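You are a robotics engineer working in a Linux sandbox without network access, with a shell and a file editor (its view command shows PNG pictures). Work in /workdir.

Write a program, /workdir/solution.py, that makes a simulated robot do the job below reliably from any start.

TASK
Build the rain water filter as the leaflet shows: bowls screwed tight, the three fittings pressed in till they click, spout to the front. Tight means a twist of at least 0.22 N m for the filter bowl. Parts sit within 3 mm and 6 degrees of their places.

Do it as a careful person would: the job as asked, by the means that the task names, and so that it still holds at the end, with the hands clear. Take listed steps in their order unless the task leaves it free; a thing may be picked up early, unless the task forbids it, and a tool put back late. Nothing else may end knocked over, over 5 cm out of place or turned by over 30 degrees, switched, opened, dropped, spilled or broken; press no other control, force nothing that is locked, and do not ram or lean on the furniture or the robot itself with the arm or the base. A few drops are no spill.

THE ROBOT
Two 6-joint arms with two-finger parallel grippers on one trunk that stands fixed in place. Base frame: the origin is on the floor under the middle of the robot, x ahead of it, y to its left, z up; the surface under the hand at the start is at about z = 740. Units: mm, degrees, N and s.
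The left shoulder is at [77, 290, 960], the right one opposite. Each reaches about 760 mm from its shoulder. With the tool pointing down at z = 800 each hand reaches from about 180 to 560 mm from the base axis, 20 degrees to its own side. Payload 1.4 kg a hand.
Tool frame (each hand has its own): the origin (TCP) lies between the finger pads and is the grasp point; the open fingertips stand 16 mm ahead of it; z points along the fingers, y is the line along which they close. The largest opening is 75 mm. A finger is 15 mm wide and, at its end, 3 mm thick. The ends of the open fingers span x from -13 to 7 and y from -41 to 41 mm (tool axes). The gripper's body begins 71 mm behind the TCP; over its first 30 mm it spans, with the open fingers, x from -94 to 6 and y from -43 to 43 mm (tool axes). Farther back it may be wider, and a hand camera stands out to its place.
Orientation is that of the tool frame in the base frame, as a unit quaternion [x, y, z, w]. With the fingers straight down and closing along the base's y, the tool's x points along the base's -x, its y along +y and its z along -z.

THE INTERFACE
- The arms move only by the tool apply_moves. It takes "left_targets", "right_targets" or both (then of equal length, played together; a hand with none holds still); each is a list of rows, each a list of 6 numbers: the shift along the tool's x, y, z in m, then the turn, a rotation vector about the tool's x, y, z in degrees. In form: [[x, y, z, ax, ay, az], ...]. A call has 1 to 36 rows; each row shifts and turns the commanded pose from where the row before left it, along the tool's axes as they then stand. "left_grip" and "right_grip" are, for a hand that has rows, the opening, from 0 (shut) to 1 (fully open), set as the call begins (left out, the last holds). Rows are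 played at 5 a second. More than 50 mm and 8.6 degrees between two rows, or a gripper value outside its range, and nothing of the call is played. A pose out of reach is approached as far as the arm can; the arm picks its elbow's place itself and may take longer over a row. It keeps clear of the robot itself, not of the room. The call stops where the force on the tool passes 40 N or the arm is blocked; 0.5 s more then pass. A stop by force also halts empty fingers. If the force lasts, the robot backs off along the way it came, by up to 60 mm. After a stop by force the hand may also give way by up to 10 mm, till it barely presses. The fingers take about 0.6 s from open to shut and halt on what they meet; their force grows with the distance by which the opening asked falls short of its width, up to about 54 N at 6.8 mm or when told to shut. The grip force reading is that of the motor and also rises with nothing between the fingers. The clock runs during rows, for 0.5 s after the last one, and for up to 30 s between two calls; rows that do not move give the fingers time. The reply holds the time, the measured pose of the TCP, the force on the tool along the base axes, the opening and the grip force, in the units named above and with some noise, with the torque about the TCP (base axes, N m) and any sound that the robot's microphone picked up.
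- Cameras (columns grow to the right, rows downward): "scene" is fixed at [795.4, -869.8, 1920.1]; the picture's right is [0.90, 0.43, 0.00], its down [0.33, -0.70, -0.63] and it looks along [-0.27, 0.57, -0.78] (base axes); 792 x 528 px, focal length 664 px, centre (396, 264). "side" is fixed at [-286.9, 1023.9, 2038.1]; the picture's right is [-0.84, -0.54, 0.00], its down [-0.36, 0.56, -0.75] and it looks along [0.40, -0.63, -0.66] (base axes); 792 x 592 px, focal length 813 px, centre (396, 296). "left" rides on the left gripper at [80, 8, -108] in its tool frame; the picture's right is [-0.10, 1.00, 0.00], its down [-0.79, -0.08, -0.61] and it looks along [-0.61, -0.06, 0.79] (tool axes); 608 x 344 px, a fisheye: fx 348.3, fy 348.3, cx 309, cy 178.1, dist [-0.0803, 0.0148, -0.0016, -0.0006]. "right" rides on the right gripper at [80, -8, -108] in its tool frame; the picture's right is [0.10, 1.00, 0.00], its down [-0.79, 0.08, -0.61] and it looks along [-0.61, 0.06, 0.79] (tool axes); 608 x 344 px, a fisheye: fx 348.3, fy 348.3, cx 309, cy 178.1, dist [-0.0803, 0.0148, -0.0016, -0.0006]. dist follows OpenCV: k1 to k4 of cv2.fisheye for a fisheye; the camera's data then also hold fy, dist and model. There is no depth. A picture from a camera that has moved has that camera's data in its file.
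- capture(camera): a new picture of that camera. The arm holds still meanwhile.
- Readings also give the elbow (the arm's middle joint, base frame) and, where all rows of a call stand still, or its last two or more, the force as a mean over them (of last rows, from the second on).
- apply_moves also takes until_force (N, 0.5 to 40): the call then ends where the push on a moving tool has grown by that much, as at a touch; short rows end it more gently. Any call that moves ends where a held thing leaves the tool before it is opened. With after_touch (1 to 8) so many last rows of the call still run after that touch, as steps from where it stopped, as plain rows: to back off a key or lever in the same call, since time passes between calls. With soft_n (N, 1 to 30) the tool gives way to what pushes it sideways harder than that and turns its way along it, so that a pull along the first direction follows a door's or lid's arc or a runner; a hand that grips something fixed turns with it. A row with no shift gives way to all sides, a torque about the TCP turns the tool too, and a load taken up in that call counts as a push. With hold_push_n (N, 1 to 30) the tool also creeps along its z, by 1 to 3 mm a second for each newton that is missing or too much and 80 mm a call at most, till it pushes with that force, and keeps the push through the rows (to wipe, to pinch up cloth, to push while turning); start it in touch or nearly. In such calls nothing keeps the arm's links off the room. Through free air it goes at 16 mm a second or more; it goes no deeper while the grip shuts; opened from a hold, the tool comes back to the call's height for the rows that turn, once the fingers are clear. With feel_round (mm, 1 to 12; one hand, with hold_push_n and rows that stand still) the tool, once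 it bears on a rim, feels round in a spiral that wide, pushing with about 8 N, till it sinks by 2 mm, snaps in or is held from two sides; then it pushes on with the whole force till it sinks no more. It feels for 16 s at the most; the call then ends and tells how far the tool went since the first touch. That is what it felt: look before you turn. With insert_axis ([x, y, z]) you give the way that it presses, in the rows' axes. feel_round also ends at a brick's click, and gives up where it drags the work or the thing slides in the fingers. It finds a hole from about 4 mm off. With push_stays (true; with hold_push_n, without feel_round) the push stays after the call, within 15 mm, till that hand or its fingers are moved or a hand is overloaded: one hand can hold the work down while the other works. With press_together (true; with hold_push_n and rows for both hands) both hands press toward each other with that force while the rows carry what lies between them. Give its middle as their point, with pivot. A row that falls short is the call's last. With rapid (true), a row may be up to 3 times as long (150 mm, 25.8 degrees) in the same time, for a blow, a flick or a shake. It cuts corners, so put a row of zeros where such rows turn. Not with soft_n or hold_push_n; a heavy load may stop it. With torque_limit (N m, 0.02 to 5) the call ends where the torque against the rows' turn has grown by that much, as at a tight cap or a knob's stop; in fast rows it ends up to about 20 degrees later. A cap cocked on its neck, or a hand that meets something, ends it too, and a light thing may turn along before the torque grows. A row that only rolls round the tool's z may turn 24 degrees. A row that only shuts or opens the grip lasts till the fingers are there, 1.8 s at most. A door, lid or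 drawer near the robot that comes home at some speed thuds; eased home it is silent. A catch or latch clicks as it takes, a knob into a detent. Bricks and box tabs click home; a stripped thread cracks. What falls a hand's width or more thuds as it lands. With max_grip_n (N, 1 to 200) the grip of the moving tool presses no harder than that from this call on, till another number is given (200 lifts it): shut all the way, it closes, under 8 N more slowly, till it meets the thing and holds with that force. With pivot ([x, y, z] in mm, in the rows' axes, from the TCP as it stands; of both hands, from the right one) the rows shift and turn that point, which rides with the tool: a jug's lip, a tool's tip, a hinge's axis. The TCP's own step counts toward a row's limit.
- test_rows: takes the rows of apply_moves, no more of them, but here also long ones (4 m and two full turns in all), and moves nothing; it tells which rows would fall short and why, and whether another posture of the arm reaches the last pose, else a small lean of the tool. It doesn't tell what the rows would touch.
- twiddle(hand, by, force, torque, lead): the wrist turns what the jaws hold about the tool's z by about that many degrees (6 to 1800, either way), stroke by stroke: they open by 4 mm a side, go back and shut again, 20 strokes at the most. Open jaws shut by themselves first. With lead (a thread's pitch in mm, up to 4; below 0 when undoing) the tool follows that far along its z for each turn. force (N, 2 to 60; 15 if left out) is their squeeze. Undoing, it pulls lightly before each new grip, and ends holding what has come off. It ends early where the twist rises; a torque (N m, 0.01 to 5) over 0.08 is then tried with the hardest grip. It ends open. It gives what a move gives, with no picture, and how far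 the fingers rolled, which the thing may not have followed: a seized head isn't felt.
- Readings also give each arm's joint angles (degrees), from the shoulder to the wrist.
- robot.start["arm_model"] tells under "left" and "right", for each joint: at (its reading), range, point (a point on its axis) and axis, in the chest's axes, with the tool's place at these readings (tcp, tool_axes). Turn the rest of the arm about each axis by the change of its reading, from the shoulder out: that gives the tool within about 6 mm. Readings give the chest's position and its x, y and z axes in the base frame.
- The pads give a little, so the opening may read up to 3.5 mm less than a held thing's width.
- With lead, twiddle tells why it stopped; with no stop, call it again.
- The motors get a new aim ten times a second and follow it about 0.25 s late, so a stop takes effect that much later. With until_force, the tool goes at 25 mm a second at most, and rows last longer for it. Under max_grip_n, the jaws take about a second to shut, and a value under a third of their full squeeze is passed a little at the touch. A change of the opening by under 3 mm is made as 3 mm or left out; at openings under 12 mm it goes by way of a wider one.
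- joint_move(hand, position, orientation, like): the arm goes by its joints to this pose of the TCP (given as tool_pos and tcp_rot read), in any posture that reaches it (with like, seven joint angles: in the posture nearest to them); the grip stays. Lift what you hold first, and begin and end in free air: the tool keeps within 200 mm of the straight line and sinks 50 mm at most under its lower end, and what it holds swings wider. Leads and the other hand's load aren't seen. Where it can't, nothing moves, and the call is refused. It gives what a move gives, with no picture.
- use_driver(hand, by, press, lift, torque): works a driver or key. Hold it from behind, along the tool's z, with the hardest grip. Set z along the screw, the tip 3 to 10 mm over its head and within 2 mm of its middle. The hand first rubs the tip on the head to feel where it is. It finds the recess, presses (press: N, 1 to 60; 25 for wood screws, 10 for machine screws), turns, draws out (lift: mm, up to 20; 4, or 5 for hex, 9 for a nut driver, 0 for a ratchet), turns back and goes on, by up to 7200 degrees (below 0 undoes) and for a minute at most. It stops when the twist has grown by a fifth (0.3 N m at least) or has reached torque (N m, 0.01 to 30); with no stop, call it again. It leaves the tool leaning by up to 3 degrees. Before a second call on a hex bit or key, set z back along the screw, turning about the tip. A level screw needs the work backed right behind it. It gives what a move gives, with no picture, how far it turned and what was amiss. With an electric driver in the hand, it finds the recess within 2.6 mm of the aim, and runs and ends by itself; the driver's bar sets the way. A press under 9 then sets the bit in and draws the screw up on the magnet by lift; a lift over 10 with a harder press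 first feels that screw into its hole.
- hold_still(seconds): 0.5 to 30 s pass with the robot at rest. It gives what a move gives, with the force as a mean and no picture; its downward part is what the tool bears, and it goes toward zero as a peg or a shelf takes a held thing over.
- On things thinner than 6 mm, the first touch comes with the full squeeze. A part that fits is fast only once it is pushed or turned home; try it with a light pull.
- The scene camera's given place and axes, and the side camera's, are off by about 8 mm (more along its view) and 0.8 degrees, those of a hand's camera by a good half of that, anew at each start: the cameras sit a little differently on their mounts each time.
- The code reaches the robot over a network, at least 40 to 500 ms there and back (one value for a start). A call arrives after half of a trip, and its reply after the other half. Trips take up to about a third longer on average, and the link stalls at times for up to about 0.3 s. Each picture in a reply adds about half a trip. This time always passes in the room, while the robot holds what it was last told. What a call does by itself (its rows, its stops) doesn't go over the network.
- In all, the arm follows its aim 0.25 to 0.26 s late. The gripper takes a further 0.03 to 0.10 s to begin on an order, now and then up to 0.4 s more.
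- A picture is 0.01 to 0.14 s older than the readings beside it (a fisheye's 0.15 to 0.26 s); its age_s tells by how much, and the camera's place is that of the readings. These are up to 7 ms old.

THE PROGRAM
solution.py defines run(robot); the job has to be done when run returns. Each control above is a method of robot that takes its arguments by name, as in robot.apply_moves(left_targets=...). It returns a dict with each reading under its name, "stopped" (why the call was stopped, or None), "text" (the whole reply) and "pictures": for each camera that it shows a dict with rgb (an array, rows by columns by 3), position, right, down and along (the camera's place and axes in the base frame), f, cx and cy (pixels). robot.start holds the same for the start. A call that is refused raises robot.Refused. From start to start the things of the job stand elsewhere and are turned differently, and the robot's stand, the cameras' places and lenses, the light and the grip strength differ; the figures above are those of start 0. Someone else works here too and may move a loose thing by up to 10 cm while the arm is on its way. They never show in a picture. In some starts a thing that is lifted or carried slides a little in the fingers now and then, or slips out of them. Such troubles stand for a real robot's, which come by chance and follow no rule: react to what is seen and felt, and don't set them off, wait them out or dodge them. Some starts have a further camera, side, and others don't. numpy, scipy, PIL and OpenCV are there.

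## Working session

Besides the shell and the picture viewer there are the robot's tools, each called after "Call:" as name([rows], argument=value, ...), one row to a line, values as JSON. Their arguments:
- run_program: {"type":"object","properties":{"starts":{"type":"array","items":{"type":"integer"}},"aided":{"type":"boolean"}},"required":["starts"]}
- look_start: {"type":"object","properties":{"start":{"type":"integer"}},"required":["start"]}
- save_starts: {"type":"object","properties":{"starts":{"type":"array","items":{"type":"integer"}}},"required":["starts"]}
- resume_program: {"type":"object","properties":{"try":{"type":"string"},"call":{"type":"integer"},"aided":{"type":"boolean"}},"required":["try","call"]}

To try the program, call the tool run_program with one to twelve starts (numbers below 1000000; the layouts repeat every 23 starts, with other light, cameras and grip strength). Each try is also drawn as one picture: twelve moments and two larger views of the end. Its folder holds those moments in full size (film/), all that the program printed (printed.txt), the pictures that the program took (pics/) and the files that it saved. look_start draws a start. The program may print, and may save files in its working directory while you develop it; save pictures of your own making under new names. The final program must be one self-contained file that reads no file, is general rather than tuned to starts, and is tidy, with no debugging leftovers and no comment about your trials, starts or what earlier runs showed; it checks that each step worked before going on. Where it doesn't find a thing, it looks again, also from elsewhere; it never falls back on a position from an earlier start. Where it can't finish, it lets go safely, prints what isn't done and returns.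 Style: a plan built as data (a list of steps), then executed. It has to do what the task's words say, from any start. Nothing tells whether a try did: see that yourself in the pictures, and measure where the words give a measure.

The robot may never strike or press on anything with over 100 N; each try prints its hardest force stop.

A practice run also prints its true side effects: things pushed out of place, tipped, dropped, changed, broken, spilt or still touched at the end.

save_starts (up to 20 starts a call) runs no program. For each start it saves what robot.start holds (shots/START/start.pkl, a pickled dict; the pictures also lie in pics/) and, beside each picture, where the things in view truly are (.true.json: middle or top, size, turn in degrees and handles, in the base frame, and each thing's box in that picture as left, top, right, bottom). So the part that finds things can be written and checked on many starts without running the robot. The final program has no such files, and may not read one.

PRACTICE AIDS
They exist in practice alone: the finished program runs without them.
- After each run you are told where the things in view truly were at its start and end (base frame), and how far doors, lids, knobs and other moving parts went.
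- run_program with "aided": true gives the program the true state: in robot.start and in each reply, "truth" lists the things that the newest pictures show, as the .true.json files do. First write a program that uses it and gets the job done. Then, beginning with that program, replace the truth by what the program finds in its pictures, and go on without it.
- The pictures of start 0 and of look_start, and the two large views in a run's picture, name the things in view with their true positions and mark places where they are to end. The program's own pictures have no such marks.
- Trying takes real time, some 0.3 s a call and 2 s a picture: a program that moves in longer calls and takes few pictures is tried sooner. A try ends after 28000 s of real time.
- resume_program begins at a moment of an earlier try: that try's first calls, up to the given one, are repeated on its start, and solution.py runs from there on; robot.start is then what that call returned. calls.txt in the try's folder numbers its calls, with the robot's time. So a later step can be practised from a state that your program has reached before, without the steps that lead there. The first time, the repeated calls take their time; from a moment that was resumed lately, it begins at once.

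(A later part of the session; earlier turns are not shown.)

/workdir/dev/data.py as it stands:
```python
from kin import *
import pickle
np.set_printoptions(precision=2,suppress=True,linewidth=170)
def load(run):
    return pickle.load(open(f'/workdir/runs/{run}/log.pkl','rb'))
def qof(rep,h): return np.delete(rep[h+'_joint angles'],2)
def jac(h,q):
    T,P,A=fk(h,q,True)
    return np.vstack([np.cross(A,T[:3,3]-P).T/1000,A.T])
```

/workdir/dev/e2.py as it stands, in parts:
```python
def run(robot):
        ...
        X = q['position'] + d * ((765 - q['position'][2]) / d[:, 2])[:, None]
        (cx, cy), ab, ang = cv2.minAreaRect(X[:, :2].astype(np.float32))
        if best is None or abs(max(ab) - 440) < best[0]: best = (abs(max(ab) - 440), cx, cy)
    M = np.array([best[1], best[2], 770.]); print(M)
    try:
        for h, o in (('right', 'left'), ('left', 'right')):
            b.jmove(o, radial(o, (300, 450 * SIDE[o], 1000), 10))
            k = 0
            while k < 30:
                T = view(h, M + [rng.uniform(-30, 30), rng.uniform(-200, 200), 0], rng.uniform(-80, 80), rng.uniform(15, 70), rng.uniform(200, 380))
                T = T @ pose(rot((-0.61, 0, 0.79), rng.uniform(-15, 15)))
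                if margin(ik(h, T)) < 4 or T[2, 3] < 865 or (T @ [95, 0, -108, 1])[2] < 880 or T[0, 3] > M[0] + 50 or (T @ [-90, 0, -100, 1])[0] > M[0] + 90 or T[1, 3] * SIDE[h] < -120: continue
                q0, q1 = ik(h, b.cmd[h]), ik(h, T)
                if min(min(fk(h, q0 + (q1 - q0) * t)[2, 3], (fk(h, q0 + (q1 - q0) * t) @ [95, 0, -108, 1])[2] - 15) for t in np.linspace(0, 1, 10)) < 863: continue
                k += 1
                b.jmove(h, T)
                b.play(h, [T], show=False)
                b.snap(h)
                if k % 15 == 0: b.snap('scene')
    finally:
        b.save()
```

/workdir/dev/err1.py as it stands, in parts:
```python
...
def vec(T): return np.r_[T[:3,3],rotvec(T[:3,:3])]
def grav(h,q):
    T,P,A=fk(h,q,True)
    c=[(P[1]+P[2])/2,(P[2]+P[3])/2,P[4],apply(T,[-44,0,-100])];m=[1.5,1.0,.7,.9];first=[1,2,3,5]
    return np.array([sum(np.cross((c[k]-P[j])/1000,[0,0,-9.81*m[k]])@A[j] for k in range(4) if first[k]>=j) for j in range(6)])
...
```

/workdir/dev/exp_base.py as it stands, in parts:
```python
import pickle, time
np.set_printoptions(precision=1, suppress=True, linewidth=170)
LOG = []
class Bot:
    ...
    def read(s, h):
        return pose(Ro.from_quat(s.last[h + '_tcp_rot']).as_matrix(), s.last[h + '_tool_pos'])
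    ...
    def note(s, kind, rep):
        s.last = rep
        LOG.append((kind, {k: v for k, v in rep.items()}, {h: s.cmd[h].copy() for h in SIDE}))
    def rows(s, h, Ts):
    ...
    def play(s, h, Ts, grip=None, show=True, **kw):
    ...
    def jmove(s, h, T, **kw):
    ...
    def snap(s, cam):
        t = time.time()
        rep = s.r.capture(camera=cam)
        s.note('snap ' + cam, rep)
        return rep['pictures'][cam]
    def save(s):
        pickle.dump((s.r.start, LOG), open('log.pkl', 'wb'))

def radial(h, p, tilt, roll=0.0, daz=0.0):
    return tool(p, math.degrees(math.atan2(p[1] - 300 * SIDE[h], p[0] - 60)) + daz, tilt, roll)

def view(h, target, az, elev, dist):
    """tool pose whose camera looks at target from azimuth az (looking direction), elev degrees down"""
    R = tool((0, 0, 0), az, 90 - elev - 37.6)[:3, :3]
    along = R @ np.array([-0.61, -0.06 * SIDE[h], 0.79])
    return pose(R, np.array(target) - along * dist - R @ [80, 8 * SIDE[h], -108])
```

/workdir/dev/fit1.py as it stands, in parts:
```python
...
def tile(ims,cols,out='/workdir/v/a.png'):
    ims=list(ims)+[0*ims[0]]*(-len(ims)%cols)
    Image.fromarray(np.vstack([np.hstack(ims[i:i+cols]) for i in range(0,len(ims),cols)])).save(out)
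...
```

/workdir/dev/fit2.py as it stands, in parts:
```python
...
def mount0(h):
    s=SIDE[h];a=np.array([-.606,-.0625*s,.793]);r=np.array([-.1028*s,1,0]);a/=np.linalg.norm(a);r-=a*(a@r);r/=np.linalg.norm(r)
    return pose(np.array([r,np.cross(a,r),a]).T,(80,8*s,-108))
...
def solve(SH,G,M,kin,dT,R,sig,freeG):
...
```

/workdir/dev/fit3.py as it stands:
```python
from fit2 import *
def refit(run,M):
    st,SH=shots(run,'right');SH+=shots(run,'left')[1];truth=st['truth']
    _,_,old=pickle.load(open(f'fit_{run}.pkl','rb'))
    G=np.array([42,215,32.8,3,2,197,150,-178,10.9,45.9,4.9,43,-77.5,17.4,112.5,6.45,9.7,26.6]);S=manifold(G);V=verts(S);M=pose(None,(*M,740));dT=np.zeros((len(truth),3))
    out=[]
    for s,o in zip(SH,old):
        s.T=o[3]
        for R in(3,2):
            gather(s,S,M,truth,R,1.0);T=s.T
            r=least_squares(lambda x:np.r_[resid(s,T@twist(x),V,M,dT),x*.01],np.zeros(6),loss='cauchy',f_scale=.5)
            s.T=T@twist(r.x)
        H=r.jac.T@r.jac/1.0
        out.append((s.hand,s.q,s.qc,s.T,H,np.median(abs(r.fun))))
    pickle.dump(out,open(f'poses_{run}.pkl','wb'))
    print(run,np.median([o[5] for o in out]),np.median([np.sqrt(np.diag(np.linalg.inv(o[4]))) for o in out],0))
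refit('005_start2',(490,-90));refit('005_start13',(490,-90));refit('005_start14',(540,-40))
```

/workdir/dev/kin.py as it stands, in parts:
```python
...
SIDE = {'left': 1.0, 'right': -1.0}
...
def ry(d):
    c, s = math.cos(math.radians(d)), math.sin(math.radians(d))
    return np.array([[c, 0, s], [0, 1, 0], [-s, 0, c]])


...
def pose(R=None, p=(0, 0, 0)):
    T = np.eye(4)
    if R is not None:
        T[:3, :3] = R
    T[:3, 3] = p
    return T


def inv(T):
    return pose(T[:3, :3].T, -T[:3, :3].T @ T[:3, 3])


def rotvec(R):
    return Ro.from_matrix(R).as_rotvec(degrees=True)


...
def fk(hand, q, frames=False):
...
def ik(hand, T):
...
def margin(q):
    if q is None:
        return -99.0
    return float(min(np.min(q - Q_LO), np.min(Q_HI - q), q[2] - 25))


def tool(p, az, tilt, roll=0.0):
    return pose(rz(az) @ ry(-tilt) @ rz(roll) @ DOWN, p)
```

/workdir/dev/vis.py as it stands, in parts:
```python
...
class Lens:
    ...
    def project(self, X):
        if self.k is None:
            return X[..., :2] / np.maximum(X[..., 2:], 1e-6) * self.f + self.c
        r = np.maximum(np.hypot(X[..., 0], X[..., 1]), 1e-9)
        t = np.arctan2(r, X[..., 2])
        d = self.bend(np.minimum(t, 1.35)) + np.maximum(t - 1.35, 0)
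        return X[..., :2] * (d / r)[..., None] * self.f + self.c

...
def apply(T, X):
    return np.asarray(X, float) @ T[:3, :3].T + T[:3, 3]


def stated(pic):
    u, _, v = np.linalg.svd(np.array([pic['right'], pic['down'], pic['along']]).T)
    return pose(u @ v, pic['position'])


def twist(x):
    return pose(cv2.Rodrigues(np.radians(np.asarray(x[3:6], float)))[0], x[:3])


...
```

```bash
cd /workdir/dev; export OMP_NUM_THREADS=1 OPENBLAS_NUM_THREADS=1
cat > err2.py <<'E'
from err1 import *
def models(name,h,q,qc,x):
    k=6;dq=np.zeros(6)
    if 'off' in name: dq=dq+x[k:k+6];k+=6
    if 'shift' in name: sh=x[k:k+3];k+=3
    else: sh=np.zeros(3)
    if 'tiltb' in name: tb=np.r_[x[k:k+2],0];k+=2
    else: tb=np.zeros(3)
    if 'grav' in name: dq=dq+np.r_[0,x[k:k+4],0]*grav(h,q)*.3;k+=4
    if 'lag' in name: dq=dq+x[k:k+6]*np.clip((qc-q)/.3,-1,1)*.1;k+=6
    T=fk(h,q+dq)
    c=pose(None,(450,0,800));T=c@twist(np.r_[sh*3,tb])@inv(c)@T
    return T@mount0(h)@twist(x[:6]),k
if __name__=='__main__':
  for name in ('off shift','off shift tiltb','off shift grav','off shift lag','off shift grav lag','off shift tiltb grav lag'):
    line=[];print(name)
    for run in ('005_start2','005_start13','005_start14'):
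        O=pickle.load(open(f'poses_{run}.pkl','rb'))
        for h in SIDE:
            D=[o for o in O if o[0]==h]
            n=models(name,h,D[0][1],D[0][2],np.zeros(99))[1]
            Ls=[np.linalg.cholesky(np.linalg.inv(np.linalg.inv(o[4])+np.diag([.2,.2,.2,.03,.03,.03])**2)).T for o in D]
            def f(x):
                return np.r_[np.concatenate([L@vec(inv(o[3])@models(name,h,o[1],o[2],x)[0]) for o,L in zip(D,Ls)]),x*.2]
            r=least_squares(f,np.zeros(n),loss='soft_l1',max_nfev=12)
            B=pose(None,(0,0,135))
            e=np.array([vec(inv(o[3]@B)@models(name,h,o[1],o[2],r.x)[0]@B) for o in D])
            line.append('%.0f %.1f/%.2f'%(r.cost,np.median(np.linalg.norm(e[:,:3],axis=1)),np.median(np.linalg.norm(e[:,3:],axis=1))))
            if name in('off shift lag','off shift grav lag',):print('   ',np.round(r.x,1))
    print('   ',' | '.join(line))
E
python3 err2.py
```

```text
off shift
    318 1.9/0.46 | 251 1.6/0.43 | 355 2.1/0.57 | 292 1.6/0.54 | 299 2.8/0.59 | 227 2.2/0.42
off shift tiltb
    179 1.2/0.23 | 174 1.4/0.22 | 450 2.8/0.47 | 207 1.3/0.30 | 185 1.7/0.28 | 191 1.8/0.35
off shift grav
    235 1.7/0.40 | 224 1.5/0.42 | 990 5.7/1.53 | 257 1.5/0.49 | 248 2.4/0.49 | 209 2.0/0.40
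off shift lag
    [-0.3  2.5 -8.  -0.5 -0.7  0.9 -0.2  0.3  0.3 -1.6  0.2 -0.7 -1.8 -0.7 -1.4 -2.1 -0.5 -0.4 -0.1 -0.1 -0.7]
    [ 1.   3.4 -6.6 -0.2  0.5 -0.8 -0.4 -0.3  0.9 -1.6 -1.   1.4 -0.5 -0.2 -0.4 -2.  -0.4 -1.  -0.7 -1.3  0.3]
    [ 0.4  1.6  1.  -0.8  0.9  0.9 -0.9  1.3  0.   3.3  0.8 -1.   3.7 -0.9  1.4 -0.9 -0.6 -0.6  0.   0.7  0.1]
    [ 0.6 -0.9 -0.6  0.2  0.5 -0.7 -0.1 -0.1  0.9  2.4  0.5  0.4  4.5  0.6 -0.5 -1.8 -0.5 -0.6 -0.8 -0.7 -0. ]
    [ 0.2  3.1 -9.9 -0.1 -0.7  1.1  0.3  0.1 -0.4  1.6  1.9 -2.   1.5 -1.6 -2.3 -1.9 -0.2 -0.4 -0.2  0.1 -0.1]
    [ 0.1  2.1  1.  -0.3 -1.4  0.3  0.3  0.3 -0.   1.   0.8  1.6  1.5 -0.6 -0.5 -2.  -0.3  0.1 -0.3 -0.9  0.4]
    246 1.9/0.43 | 163 1.5/0.40 | 528 3.0/0.47 | 230 1.5/0.56 | 230 2.3/0.60 | 151 1.9/0.43
off shift grav lag
    [-0.2 -0.9 -3.6 -0.5 -0.6  0.8 -0.3 -1.4 -1.8 -1.1  0.2 -0.8 -1.7 -1.3 -1.1  0.3  1.4  2.3  0.  -1.6 -0.6 -0.4 -0.5 -0.6 -0.6]
    [ 1.   1.5 -5.  -0.3  0.4 -0.7 -0.4 -1.2 -0.  -1.5 -1.   1.3 -0.1 -0.   0.   0.2  0.7  1.2  2.1 -2.2 -0.9 -0.9 -0.6 -1.6  0.3]
    [ 0.3  1.5  0.9 -1.   0.9  1.2 -1.1  1.  -0.1  3.1  0.7 -0.9  3.4 -1.   1.2 -0.1  0.3  0.5 -0.2 -0.7 -0.3 -0.5  0.1  0.4  0. ]
    [ 0.8 -2.6 -1.   0.   0.5 -0.7  0.  -1.6 -0.7  3.2  0.5  0.5  5.4  0.8 -1.7  0.4  1.   0.7  0.  -2.1 -0.8  0.4 -0.5 -1.1  0.4]
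    [-0.1 -1.  -2.1  0.2 -0.7  1.5  0.5 -1.1 -0.8  0.8  1.8 -1.5  1.3 -0.7  0.9  0.2  0.8  1.4  0.3 -1.2 -0.5 -0.1 -0.3 -0.1 -0.2]
    [ 0.1  2.8  0.4 -0.3 -1.4  0.2  0.3 -0.9 -0.8  1.1  0.7  1.5  2.  -0.2 -1.6  0.2  0.7 -0.5  0.1 -1.9 -0.7  0.1 -0.3 -0.9  0.2]
    172 1.4/0.39 | 155 1.6/0.44 | 631 3.6/0.73 | 179 1.7/0.53 | 227 2.3/0.63 | 134 1.8/0.38
off shift tiltb grav lag
    83 0.8/0.14 | 123 1.2/0.26 | 715 4.4/0.66 | 85 0.8/0.18 | 281 2.1/0.41 | 130 1.5/0.32
```

```bash
cd /workdir/dev; export OMP_NUM_THREADS=1 OPENBLAS_NUM_THREADS=1
cat > err3.py <<'E'
from err1 import *
def models(name,h,q,qc,x):
    k=6;dq=np.zeros(6);dr=np.zeros(6);sh=np.zeros(3);tb=np.zeros(3);tr=np.zeros(3)
    if 'off' in name: dq=dq+x[k:k+6];k+=6
    if 'sep' in name: dr=x[k:k+6];k+=6
    if 'shift' in name: sh=x[k:k+3]*3;k+=3
    if 'tiltb' in name: tb=np.r_[x[k:k+2],0];k+=2
    if 'rotb' in name: tr=x[k:k+3];k+=3
    if 'grav' in name: dq=dq+np.r_[0,x[k:k+4],0]*grav(h,q)*.3;k+=4
    if 'lag' in name: dq=dq+x[k:k+6]*np.clip((qc-q)/.3,-1,1)*.1;k+=6
    if 'lin' in name: dq=dq+x[k:k+6]*(q-[0,40,80,50,90,0])/100;k+=6
    T=fk(h,q+dq)
    if 'sep' in name: T[:3,:3]=fk(h,q+dq+dr)[:3,:3]
    T[:3,:3]=twist(np.r_[0,0,0,tr])[:3,:3]@T[:3,:3]
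    c=pose(None,(450,0,800));T=c@twist(np.r_[sh,tb])@inv(c)@T
    return T@mount0(h)@twist(x[:6]*[2,2,2,.3,.3,.3]),k
def run(names,show=()):
  for name in names:
    line=[];print(name)
    for run in ('005_start2','005_start13','005_start14'):
        O=pickle.load(open(f'poses_{run}.pkl','rb'))
        for h in SIDE:
            D=[o for o in O if o[0]==h]
            n=models(name,h,D[0][1],D[0][2],np.zeros(99))[1]
            Ls=[np.linalg.cholesky(np.linalg.inv(np.linalg.inv(o[4])+np.diag([.2,.2,.2,.03,.03,.03])**2)).T for o in D]
            f=lambda x:np.concatenate([L@vec(inv(o[3])@models(name,h,o[1],o[2],x)[0]) for o,L in zip(D,Ls)])
            x=np.zeros(n)
            for it in range(3):
                r=f(x);J=np.array([(f(x+np.eye(n)[j]*.01)-r)/.01 for j in range(n)]).T;d=np.zeros(n)
                for k in range(6):
                    e=(r+J@d).reshape(-1,6);w=np.repeat(1/(1+(e**2).mean(1)/4),6) if it or k else np.ones(len(r))
                    d=-np.linalg.solve(J.T@(J*w[:,None])+np.eye(n)*.25,J.T@(w*r)+x*.25)
                x=x+d
            r=f(x).reshape(-1,6)
            B=pose(None,(0,0,135))
            e=np.array([vec(inv(o[3]@B)@models(name,h,o[1],o[2],x)[0]@B) for o in D])
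            line.append('%.1f %.1f/%.2f'%(np.median((r**2).mean(1)),np.median(np.linalg.norm(e[:,:3],axis=1)),np.median(np.linalg.norm(e[:,3:],axis=1))))
            if name in show:print('   ',np.round(x,1))
    print('   ',' | '.join(line))
if __name__=='__main__':
    run(['off shift','off shift lag','off shift tiltb lag','off shift rotb lag','off shift sep lag','off shift grav lag','off shift lin lag','off shift tiltb grav lag','off shift rotb grav lag','off shift tiltb lin lag'],['off shift tiltb grav lag','off shift rotb lag'])
E
python3 err3.py
```

```text
off shift
    9.7 1.9/0.49 | 6.4 1.8/0.48 | 7.7 1.8/0.59 | 6.9 1.7/0.56 | 7.1 2.5/0.60 | 4.9 2.2/0.47
off shift lag
    6.4 1.9/0.47 | 3.7 1.5/0.42 | 5.9 1.6/0.52 | 4.0 1.3/0.52 | 4.6 2.2/0.53 | 2.1 1.9/0.45
off shift tiltb lag
    1.1 0.8/0.16 | 1.3 0.8/0.18 | 2.7 1.0/0.22 | 1.5 0.9/0.21 | 1.4 1.1/0.25 | 1.4 1.3/0.36
off shift rotb lag
    [-0.8  1.3 -3.7 -1.  -1.4  0.6 -0.   0.9  0.3 -1.2 -0.5 -1.  -0.6 -0.3  0.1 -0.  -1.6 -0.1 -1.8 -0.3 -0.3 -0.5 -0.6 -0.3]
    [ 1.1  2.5 -3.6 -0.1  0.3 -0.2 -0.4  0.3  0.2 -0.8 -1.3  0.3 -0.8 -0.2 -1.  -0.1 -0.9 -0.2 -2.  -0.9 -1.1 -0.9 -1.3 -0.5]
    [ 1.1  4.5 -1.  -0.6  2.3  1.9  0.   0.7 -0.2  5.3  0.3  0.4  7.1  0.2 -2.  -0.1 -1.8 -0.5 -1.6 -0.6 -0.4 -0.7 -0.5 -0.6]
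    [ 0.8 -0.5 -0.7  0.8  1.   0.   0.2  0.6  0.3  3.2  0.2  0.   5.1  0.1 -0.3 -0.2 -1.2 -0.  -1.9 -1.2 -0.4 -0.6 -1.2 -0.4]
    [-0.5  1.7 -4.8  0.1 -0.9  0.9  0.4  0.6 -0.6  1.9  1.3 -2.4  1.9 -1.1 -1.2  0.4 -1.3 -0.4 -1.7  0.1  0.2 -0.1 -0.5 -0.4]
    [-1.   1.7  0.3 -0.7 -2.6 -1.   0.4  0.6 -0.2  1.3  0.6  2.   1.7 -0.8 -0.5  0.  -0.6 -0.4 -1.9 -1.1 -0.4 -0.1 -1.1 -0. ]
    3.2 1.6/0.30 | 1.7 1.2/0.24 | 2.6 1.5/0.31 | 1.8 1.3/0.26 | 2.6 2.0/0.36 | 1.8 1.8/0.37
off shift sep lag
    3.6 1.5/0.41 | 2.1 1.6/0.33 | 5.7 1.7/0.48 | 3.0 1.5/0.47 | 3.7 2.2/0.44 | 2.0 2.1/0.44
off shift grav lag
    3.0 1.5/0.41 | 3.0 1.3/0.41 | 5.1 1.6/0.51 | 3.2 1.6/0.49 | 3.0 2.1/0.43 | 1.9 1.9/0.39
off shift lin lag
    3.0 1.6/0.40 | 2.7 1.2/0.41 | 5.0 1.6/0.48 | 3.5 1.5/0.49 | 3.0 2.0/0.47 | 1.5 1.9/0.41
off shift tiltb grav lag
    [-1.  -0.4 -1.6 -1.2 -1.2 -0.  -0.1  0.4  0.3 -1.4 -0.3 -1.3 -0.1 -0.6  3.  -0.1 -1.7  0.2  0.2  1.3  3.3 -1.7 -0.7 -0.4 -0.5 -0.8 -0.5]
    [ 1.   1.9 -2.8 -0.1  0.4  0.1 -0.4 -0.2  0.8 -0.8 -1.2  0.5 -0.3 -0.2 -0.1 -0.1 -1.   0.2 -0.4  1.5  2.3 -1.9 -0.8 -0.7 -0.6 -1.  -0.6]
    [ 0.9  3.   1.  -0.9  2.3  1.5  0.2  1.  -0.2  4.6  0.6 -0.   7.8  0.3  2.5 -0.4 -2.   0.1  0.1  2.   4.  -1.6 -0.8 -0.1 -0.5 -0.4 -0.6]
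    [ 0.7 -1.1  0.2  0.8  1.   0.4  0.1  0.   0.6  3.4  0.4 -0.1  5.6  0.5  0.8 -0.  -1.4  0.2 -0.3  2.   2.1 -1.9 -1.2 -0.2 -0.4 -1.1 -0.6]
    [-0.5  0.8 -3.8 -0.1 -0.9  0.5  0.5  0.2 -0.9  1.6  1.5 -2.8  2.6 -1.  -0.1  0.3 -1.3  0.1  0.4  0.7  2.2 -2.  -0.5  0.3  0.1 -0.6 -0.6]
    [-1.   1.4  0.6 -0.7 -2.7 -0.8  0.3  0.5  0.   1.   0.6  2.3  2.  -0.4  0.6  0.  -0.8  0.1  0.   0.2  1.5 -1.9 -0.9 -0.3 -0.2 -0.9 -0.1]
    0.9 0.8/0.15 | 1.1 0.9/0.18 | 2.0 0.9/0.22 | 1.3 0.7/0.19 | 1.1 1.1/0.26 | 1.3 1.3/0.33
off shift rotb grav lag
    2.7 1.4/0.33 | 1.5 1.1/0.23 | 2.3 1.4/0.34 | 1.5 1.1/0.28 | 2.3 2.0/0.37 | 1.6 1.8/0.37
off shift tiltb lin lag
    0.7 0.7/0.13 | 1.1 0.8/0.17 | 2.0 1.0/0.20 | 1.3 0.9/0.20 | 1.2 1.2/0.24 | 1.3 1.3/0.32
```

```bash
cd /workdir; python3 - <<'E'
s=open('dev/exp_base.py').read()
s=s.replace("        LOG.append((kind","        LOG.append((kind").replace("        s.last = rep\n","        if 'time' in rep: s.last = rep\n")
s=s.replace("np.set_printoptions","_out = open('out.txt', 'w')\n_print = print\ndef print(*a): _print(*a, file=_out, flush=True)\nnp.set_printoptions")
open('dev/exp_base.py','w').write(s)
s=open('dev/e2.py').read()
s=s.replace('while k < 30','while k < 16').replace("                if k % 15 == 0: b.snap('scene')\n","""            b.jmove(h, view(h, (330, 420 * SIDE[h], 740), 0, 60, 370))
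            for g in (1, .75, .5, .25, 0):
                b.play(h, [b.cmd[h]] * 5, grip=g); b.snap(h); LOG[-1] = ('own ' + h,) + LOG[-1][1:]
            b.play(h, [b.cmd[h]] * 3, grip=1)
        def cloud(h, T):
            _, P, _ = fk(h, ik(h, T), True)
            return np.array([(T @ [*p, 1])[:3] for p in ((0, 0, 0), (-44, 0, -80), (80, 0, -108), (-44, 0, -160))] + [P[3], (P[2] + P[3]) / 2])
        def clear(A, B):
            a, c = cloud('right', A), cloud('left', B)
            return np.linalg.norm(a[:, None] - c[None], axis=2).min() > 125 and min(a[:, 2].min(), c[:, 2].min()) > 868 and max(a[:, 0].max(), c[:, 0].max()) < M[0] + 80
        b.jmove('left', radial('left', (300, 300, 1000), 10)); b.jmove('right', radial('right', (300, -300, 1000), 10))
        k = 0; dirs = []
        for n in range(400000):
            A = tool((rng.uniform(300, 520), rng.uniform(-150, 100), rng.uniform(870, 950)), rng.uniform(0, 110), rng.uniform(30, 100), rng.uniform(-115, 115))
            if margin(ik('right', A)) < 4: continue
            far = k % 3 == 2
            B = view('left', (A @ [-10, 0, -90 if far else -30, 1])[:3], rng.uniform(-130, 0), rng.uniform(25, 85), rng.uniform(330, 400) if far else rng.uniform(230, 290))
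            B = B @ pose(None, (80, 8, -108)) @ pose(ry(-14)) @ pose(None, (-80, -8, 108))
            if margin(ik('left', B)) < 4 or not clear(A, B): continue
            d = (inv(A) @ B @ [80, 8, -108, 1])[:3]; d /= np.linalg.norm(d)
            if any(d @ e > .95 for e in dirs): continue
            qa0, qa1, qb0, qb1 = ik('right', b.cmd['right']), ik('right', A), ik('left', b.cmd['left']), ik('left', B)
            up = radial('left', (300, 300, 1000), 10); qu = ik('left', up); ts = np.linspace(0, 1, 8)
            if not all(clear(b.cmd['right'], fk('left', qb0 + (qu - qb0) * t)) and clear(fk('right', qa0 + (qa1 - qa0) * t), up) and clear(A, fk('left', qu + (qb1 - qu) * t)) and clear(A, fk('left', qu + (qb1 - qu) * t)) for t in ts): continue
            dirs.append(d); k += 1
            b.jmove('left', up); b.jmove('right', A); b.jmove('left', B); b.play('left', [B] * 2); b.snap('left'); LOG[-1] = ('cross',) + LOG[-1][1:]
            if k == 24: break
""")
open('dev/e3.py','w').write(s)
E
cat dev/kin.py dev/exp_base.py dev/e3.py > solution.py
```

```text
(no output)
```

Call:
run_program(starts=[14], aided=true)

```text
start 14: the program ran to its end; ended at 451 s after 244 calls; force stops 0; side effects: none; picture: runs/006_start14/film.png
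truly, at the start (base frame, mm): rubber seal middle [427.0, 297.0, 759.0], turned -90.0 degrees; pleated cartridge middle [706.0, 181.0, 781.0], turned 39.0 degrees; rubber seal middle [427.0, 207.0, 759.0], turned -90.0 degrees; carbon cartridge middle [541.0, 280.0, 781.0], turned -132.0 degrees; rubber seal middle [426.0, 117.0, 759.0], turned -90.0 degrees; resin cartridge middle [301.0, 233.0, 781.0], turned -104.0 degrees; filter bowl middle [614.0, -342.0, 789.0], turned -87.0 degrees; filter bowl middle [496.0, -453.0, 789.0], turned -125.0 degrees; filter bowl middle [488.0, -346.0, 789.0], turned -63.0 degrees; hose tail middle [295.0, -286.0, 750.0], turned -49.0 degrees; pressure gauge middle [466.0, -18.0, 760.0], turned -30.0 degrees; outlet spout middle [387.0, -347.0, 775.0], turned -26.0 degrees; fittings holder middle [392.0, -262.0, 751.0], turned -86.0 degrees; seal rest middle [427.0, 207.0, 748.0], turned -90.0 degrees
truly, at the end (base frame, mm): rubber seal middle [427.0, 297.0, 759.0], turned -90.0 degrees; pleated cartridge middle [706.0, 181.0, 781.0], turned 39.0 degrees; rubber seal middle [427.0, 207.0, 759.0], turned -90.0 degrees; carbon cartridge middle [541.0, 280.0, 781.0], turned -132.0 degrees; rubber seal middle [426.0, 117.0, 759.0], turned -90.0 degrees; resin cartridge middle [301.0, 233.0, 781.0], turned -104.0 degrees; filter bowl middle [614.0, -342.0, 789.0], turned -87.0 degrees; filter bowl middle [496.0, -453.0, 789.0], turned -125.0 degrees; filter bowl middle [488.0, -346.0, 789.0], turned -63.0 degrees; hose tail middle [295.0, -286.0, 750.0], turned -49.0 degrees; pressure gauge middle [466.0, -18.0, 760.0], turned -30.0 degrees; outlet spout middle [387.0, -347.0, 775.0], turned -26.0 degrees; seal rest middle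 [427.0, 207.0, 748.0], turned -90.0 degrees; leaflet middle [776.0, -95.0, 873.0], turned -93.0 degrees; fittings holder middle [392.0, -262.0, 751.0], turned -86.0 degrees
```

```bash
cd /workdir/dev; python3 - <<'E'
from fit1 import *
st,L=load('006_start14')
X=[r['pictures']['left']['rgb'] for k,r,c in L if k=='cross']
print(len(X))
O=[r['pictures']['left']['rgb'] for k,r,c in L if k=='own left']
tile([cv2.resize(x,None,fx=.75,fy=.75,interpolation=cv2.INTER_AREA) for x in O[1:]+X[:16]],4)
E
```

```text
24
```

View /workdir/v/a.png

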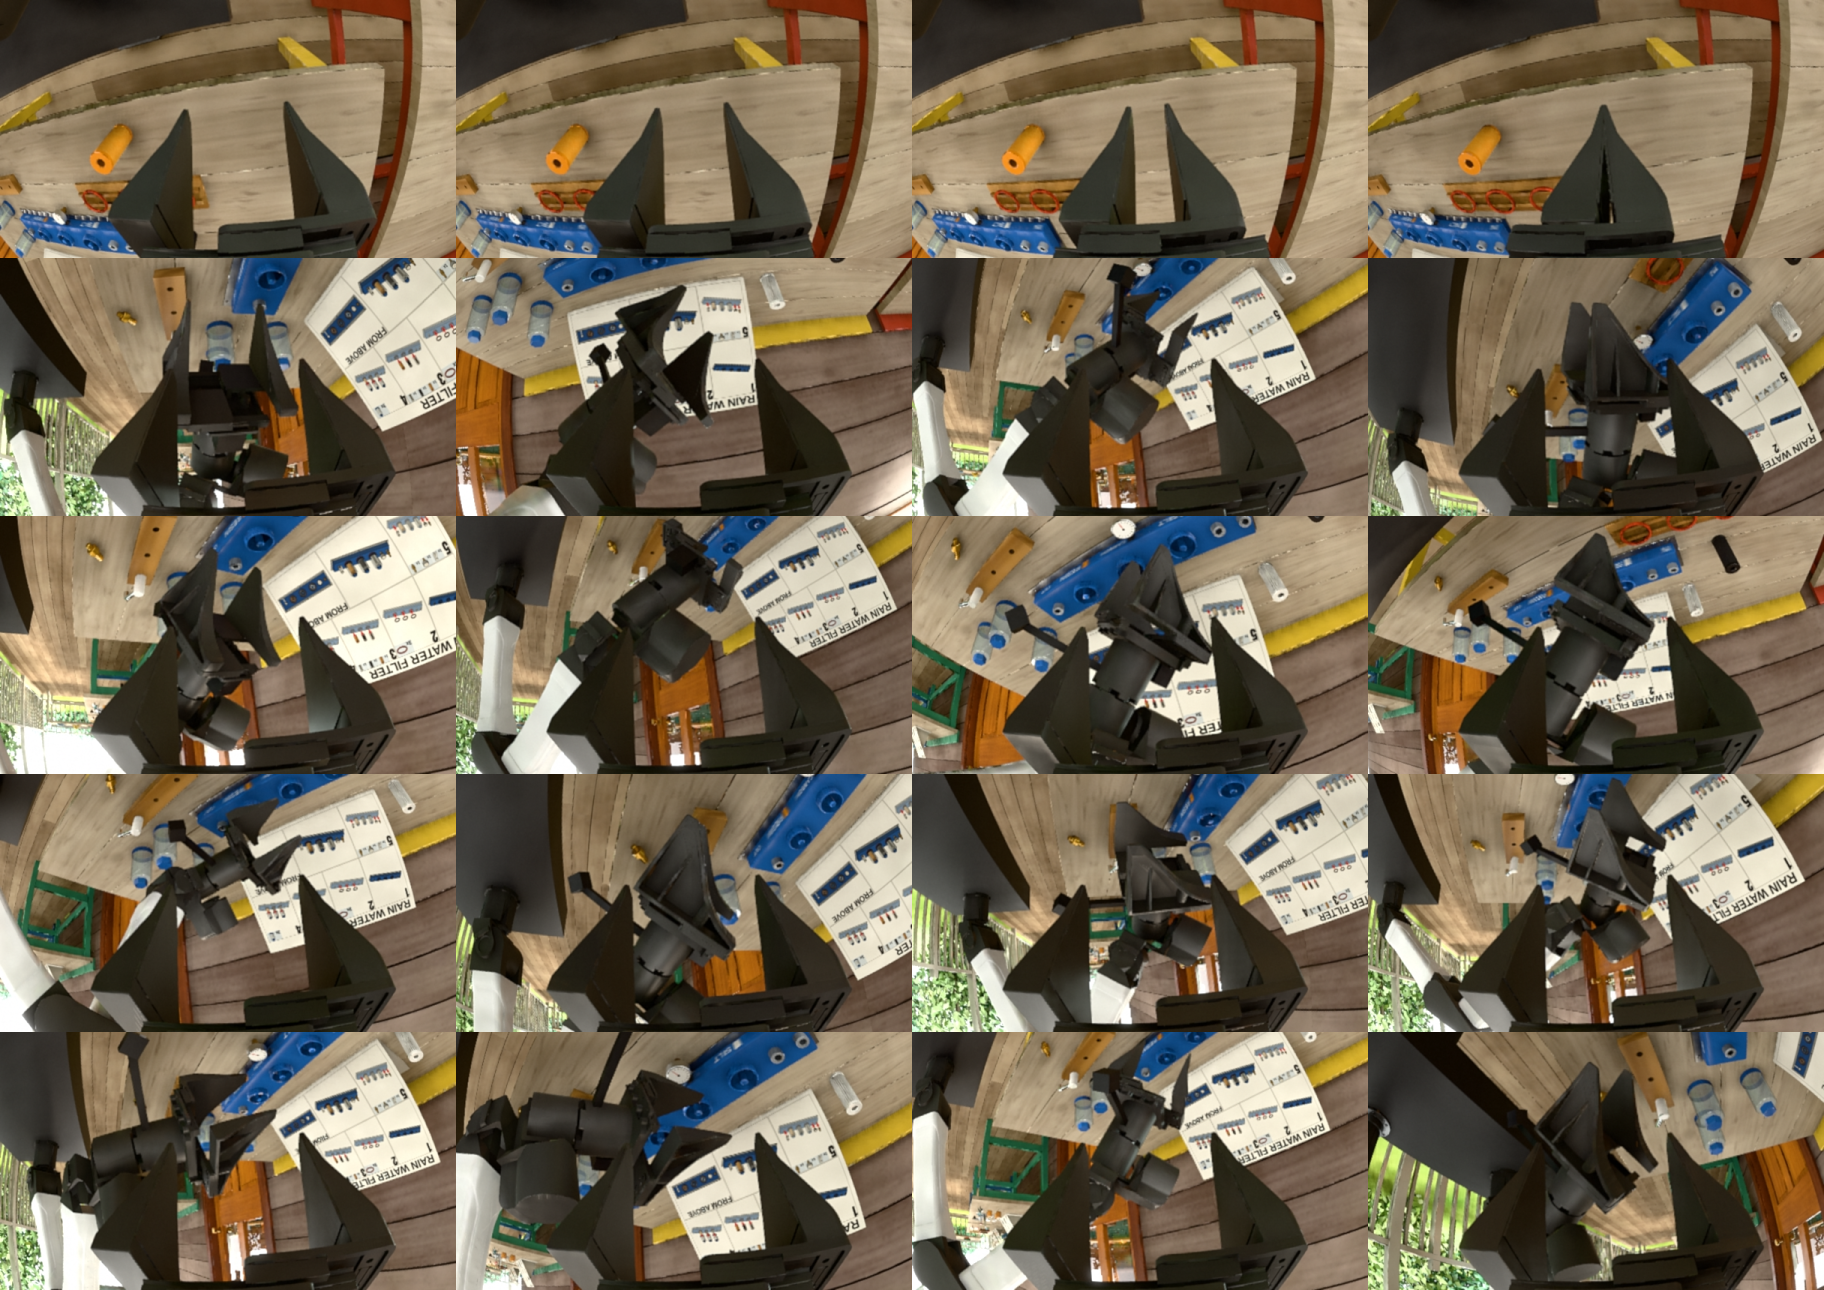

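```bash
cd /workdir/dev; python3 - <<'E'
from err1 import *
for run in ('005_start2','005_start13','006_start14'):
    st,L=load(run)
    for h in SIDE:
        E=[];C=[];ch=[]
        for i,(k,r,c) in enumerate(L):
            if k=='snap '+h:
                p=r['pictures'][h];r=L[i-1][1];T=fk(h,qof(r,h));Tr=pose(Ro.from_quat(r[h+'_tcp_rot']).as_matrix(),r[h+'_tool_pos'])
                E.append(np.r_[Tr[:3,3]-T[:3,3],rotvec(Tr[:3,:3]@T[:3,:3].T)]);C.append(vec(inv(Tr@mount0(h))@stated(p)));ch.append(r['chest position'])
        print(run,h,np.mean(E,0),np.std(E,0),'|',np.mean(C,0),np.std(C,0),np.std(ch,0))
print(r['chest axes'])
E
```

```text
005_start2 left [-0.03  0.01 -0.06 -0.02  0.02  0.02] [0.19 0.18 0.21 0.05 0.06 0.06] | [-0.5   0.05 -0.21 -0.2   0.16 -0.24] [0.32 0.25 0.22 0.05 0.04 0.05] [0. 0. 0.]
005_start2 right [ 0.1   0.05  0.06  0.02 -0.03  0.02] [0.22 0.18 0.21 0.06 0.06 0.05] | [ 0.07  0.29  0.3  -0.14 -0.2   0.21] [0.25 0.14 0.12 0.05 0.06 0.05] [0. 0. 0.]
005_start13 left [-0.05  0.03 -0.02  0.01  0.01 -0.  ] [0.2  0.26 0.24 0.04 0.05 0.07] | [-0.24 -0.12 -0.5  -0.22  0.17 -0.32] [0.48 0.19 0.2  0.07 0.04 0.03] [0. 0. 0.]
005_start13 right [-0.05 -0.07 -0.07 -0.01  0.02  0.01] [0.17 0.2  0.23 0.06 0.07 0.06] | [-0.06  0.14  0.27 -0.17 -0.18  0.14] [0.27 0.22 0.2  0.07 0.06 0.05] [0. 0. 0.]
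006_start14 left [-0.06 -0.04 -0.02  0.03  0.01 -0.  ] [0.22 0.16 0.27 0.05 0.05 0.04] | [ 0.1   0.66  0.53 -0.26  0.24 -0.33] [0.3  0.2  0.19 0.04 0.05 0.03] [0. 0. 0.]
006_start14 right [-0.1   0.07 -0.01  0.02  0.01  0.01] [0.2  0.19 0.22 0.04 0.05 0.04] | [ 0.32  0.12  0.24 -0.19 -0.13  0.12] [0.19 0.2  0.16 0.06 0.05 0.04] [0. 0. 0.]Traceback (most recent call last):
  File "<stdin>", line 11, in <module>
KeyError: 'chest axes'
```

```bash
cd /workdir/dev; export OMP_NUM_THREADS=1 OPENBLAS_NUM_THREADS=1
python3 fit2.py 006_start14 540 -40 1 | tail -5
sed -i "s/^refit('005_start2'.*/if __name__=='__main__': refit(sys.argv[1],(float(sys.argv[2]),float(sys.argv[3])))/" fit3.py; python3 fit3.py 006_start14 540 -40
cat > carve.py <<'E'
from err3 import *
import err3
name='off shift tiltb lag'
O=pickle.load(open('poses_006_start14.pkl','rb'));X={}
for h in SIDE:
    D=[o for o in O if o[0]==h];n=23
    Ls=[np.linalg.cholesky(np.linalg.inv(np.linalg.inv(o[4])+np.diag([.3,.3,.3,.05,.05,.05])**2)).T for o in D]
    x0=np.r_[np.zeros(15),0,-1.3,-1.9,-.7,-.3,-.5,-.8,-.5]
    f=lambda x:np.r_[np.concatenate([L@vec(inv(o[3])@err3.models(name,h,o[1],o[2],x)[0]) for o,L in zip(D,Ls)]),(x-x0)*np.r_[np.full(17,.5),np.full(6,3)]]
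    r=least_squares(f,x0);r=least_squares(f,r.x,loss='soft_l1');X[h]=r.x;print(r.cost,r.x)
st,L=load('006_start14')
views=[]
for i,(k,r,c) in enumerate(L):
    if k=='cross':
        rp=L[i-1][1];T={h:err3.models(name,h,qof(rp,h),ik(h,c[h]),X[h])[0] for h in SIDE}
        tool_r=T['right']@inv(mount0('right')@twist(X['right'][:6]*[2,2,2,.3,.3,.3]))
        views.append((r['pictures']['left'],inv(T['left'])@tool_r))
mounts={h:mount0(h)@twist(X[h][:6]*[2,2,2,.3,.3,.3]) for h in SIDE}
pickle.dump((views,mounts),open('views.pkl','wb'))
E
python3 carve.py
cat > carve2.py <<'E'
from fit2 import *
views,mounts=pickle.load(open('views.pkl','rb'))
xs,ys,zs=np.arange(-120,110,1.5),np.arange(-75,76,1.5),np.arange(-200,30,1.5)
G=np.stack(np.meshgrid(xs,ys,zs,indexing='ij'),-1).reshape(-1,3).astype('f4')
cnt=np.zeros(len(G))
for p,T in views:
    uv=Lens(p).project(apply(T,G));im=cv2.GaussianBlur(p['rgb'].astype('f4'),(0,0),.7)
    mx,mn=im.max(2),im.min(2)
    free=((mx>115)|((mx-mn>22)&(mx>55))).astype('u1')
    u,v=np.round(uv).astype(int).T;ok=(u>=0)&(u<608)&(v>=0)&(v<344)
    cnt[ok]+=free[v[ok],u[ok]]
V=(cnt<=1).reshape(len(xs),len(ys),len(zs))
np.save('V.npy',V)
def pic(m,a,b):
    im=cv2.resize((m*200).astype('u1'),None,fx=4.5,fy=4.5,interpolation=cv2.INTER_NEAREST);im=np.dstack([im]*3)
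    for t in range(-200,200,20):
        if a[0]<t<a[-1]: y=int((t-a[0]+.75)*3);im[y]=(255,0,0) if t==0 else (0,90,160);cv2.putText(im,str(t),(0,y),0,.4,(255,255,0))
        if b[0]<t<b[-1]: x=int((t-b[0]+.75)*3);im[:,x]=(255,0,0) if t==0 else (0,90,160);cv2.putText(im,str(t),(x,10),0,.35,(255,255,0))
    return im
a=pic(np.clip(V.sum(1)/30,0,1).T**.5,zs,xs);b=pic(np.clip(V.sum(0)/30,0,1).T**.5,zs,ys)
top=np.hstack([a,b])
sl=[pic(V[:,:,np.argmin(abs(zs-z))].T*1.,ys,xs)[:,30:430] for z in(5,-15,-35,-60)]
bot=np.hstack(sl)
W=max(top.shape[1],bot.shape[1]);pad=lambda i:np.pad(i,((0,0),(0,W-i.shape[1]),(0,0)))
Image.fromarray(np.vstack([pad(top),pad(bot)])).save('/workdir/v/a.png')
E
python3 carve2.py
```

```text
R 2 med 0.212 7877 M [538.99 -39.78  -0.26]
{'hx': 41.62, 'hy': 214.44, 'top': 32.6, 'bev': 3.0, 'base': 2.0, 'yA': 196.78, 'yB': 149.84, 'yC': -178.15, 'pr': 10.92, 'pz': 45.73, 'hr': 4.98, 'hz': 43.0, 'yo': -77.56, 'yk': 17.31, 'yw': 112.34, 'sw': 6.44, 's0': 9.27, 's1': 26.4}
[[ 0.88  0.52 -0.75  1.25  2.53 -2.08  0.53  0.4  -3.24 -0.05 -0.56  0.55]
 [ 0.04  0.83 -0.37  0.65  0.91  1.51 -1.49  3.16  1.51 -0.08 -0.91  0.56]]
per image std [1.54 1.68 0.94 0.25 0.31 0.31]
006_start14 0.22517904683126547 [1.13 1.34 0.68 0.23 0.21 0.13]
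34.600017361345955 [-0.73  0.87 -3.68 -0.13 -0.75  0.36  0.51  0.74 -0.39  1.51  1.64 -2.8   2.08 -0.67  0.    0.25 -1.24 -1.98 -0.71 -0.32 -0.14 -0.47 -0.92]
40.49056827728134 [-1.15  2.13 -0.05 -0.38 -2.53 -0.26  0.28  1.24 -0.18  0.88  0.62  2.22  1.78 -0.51  0.88 -0.02 -0.98 -1.73 -0.99 -0.31 -0.44 -0.74 -0.34]
```

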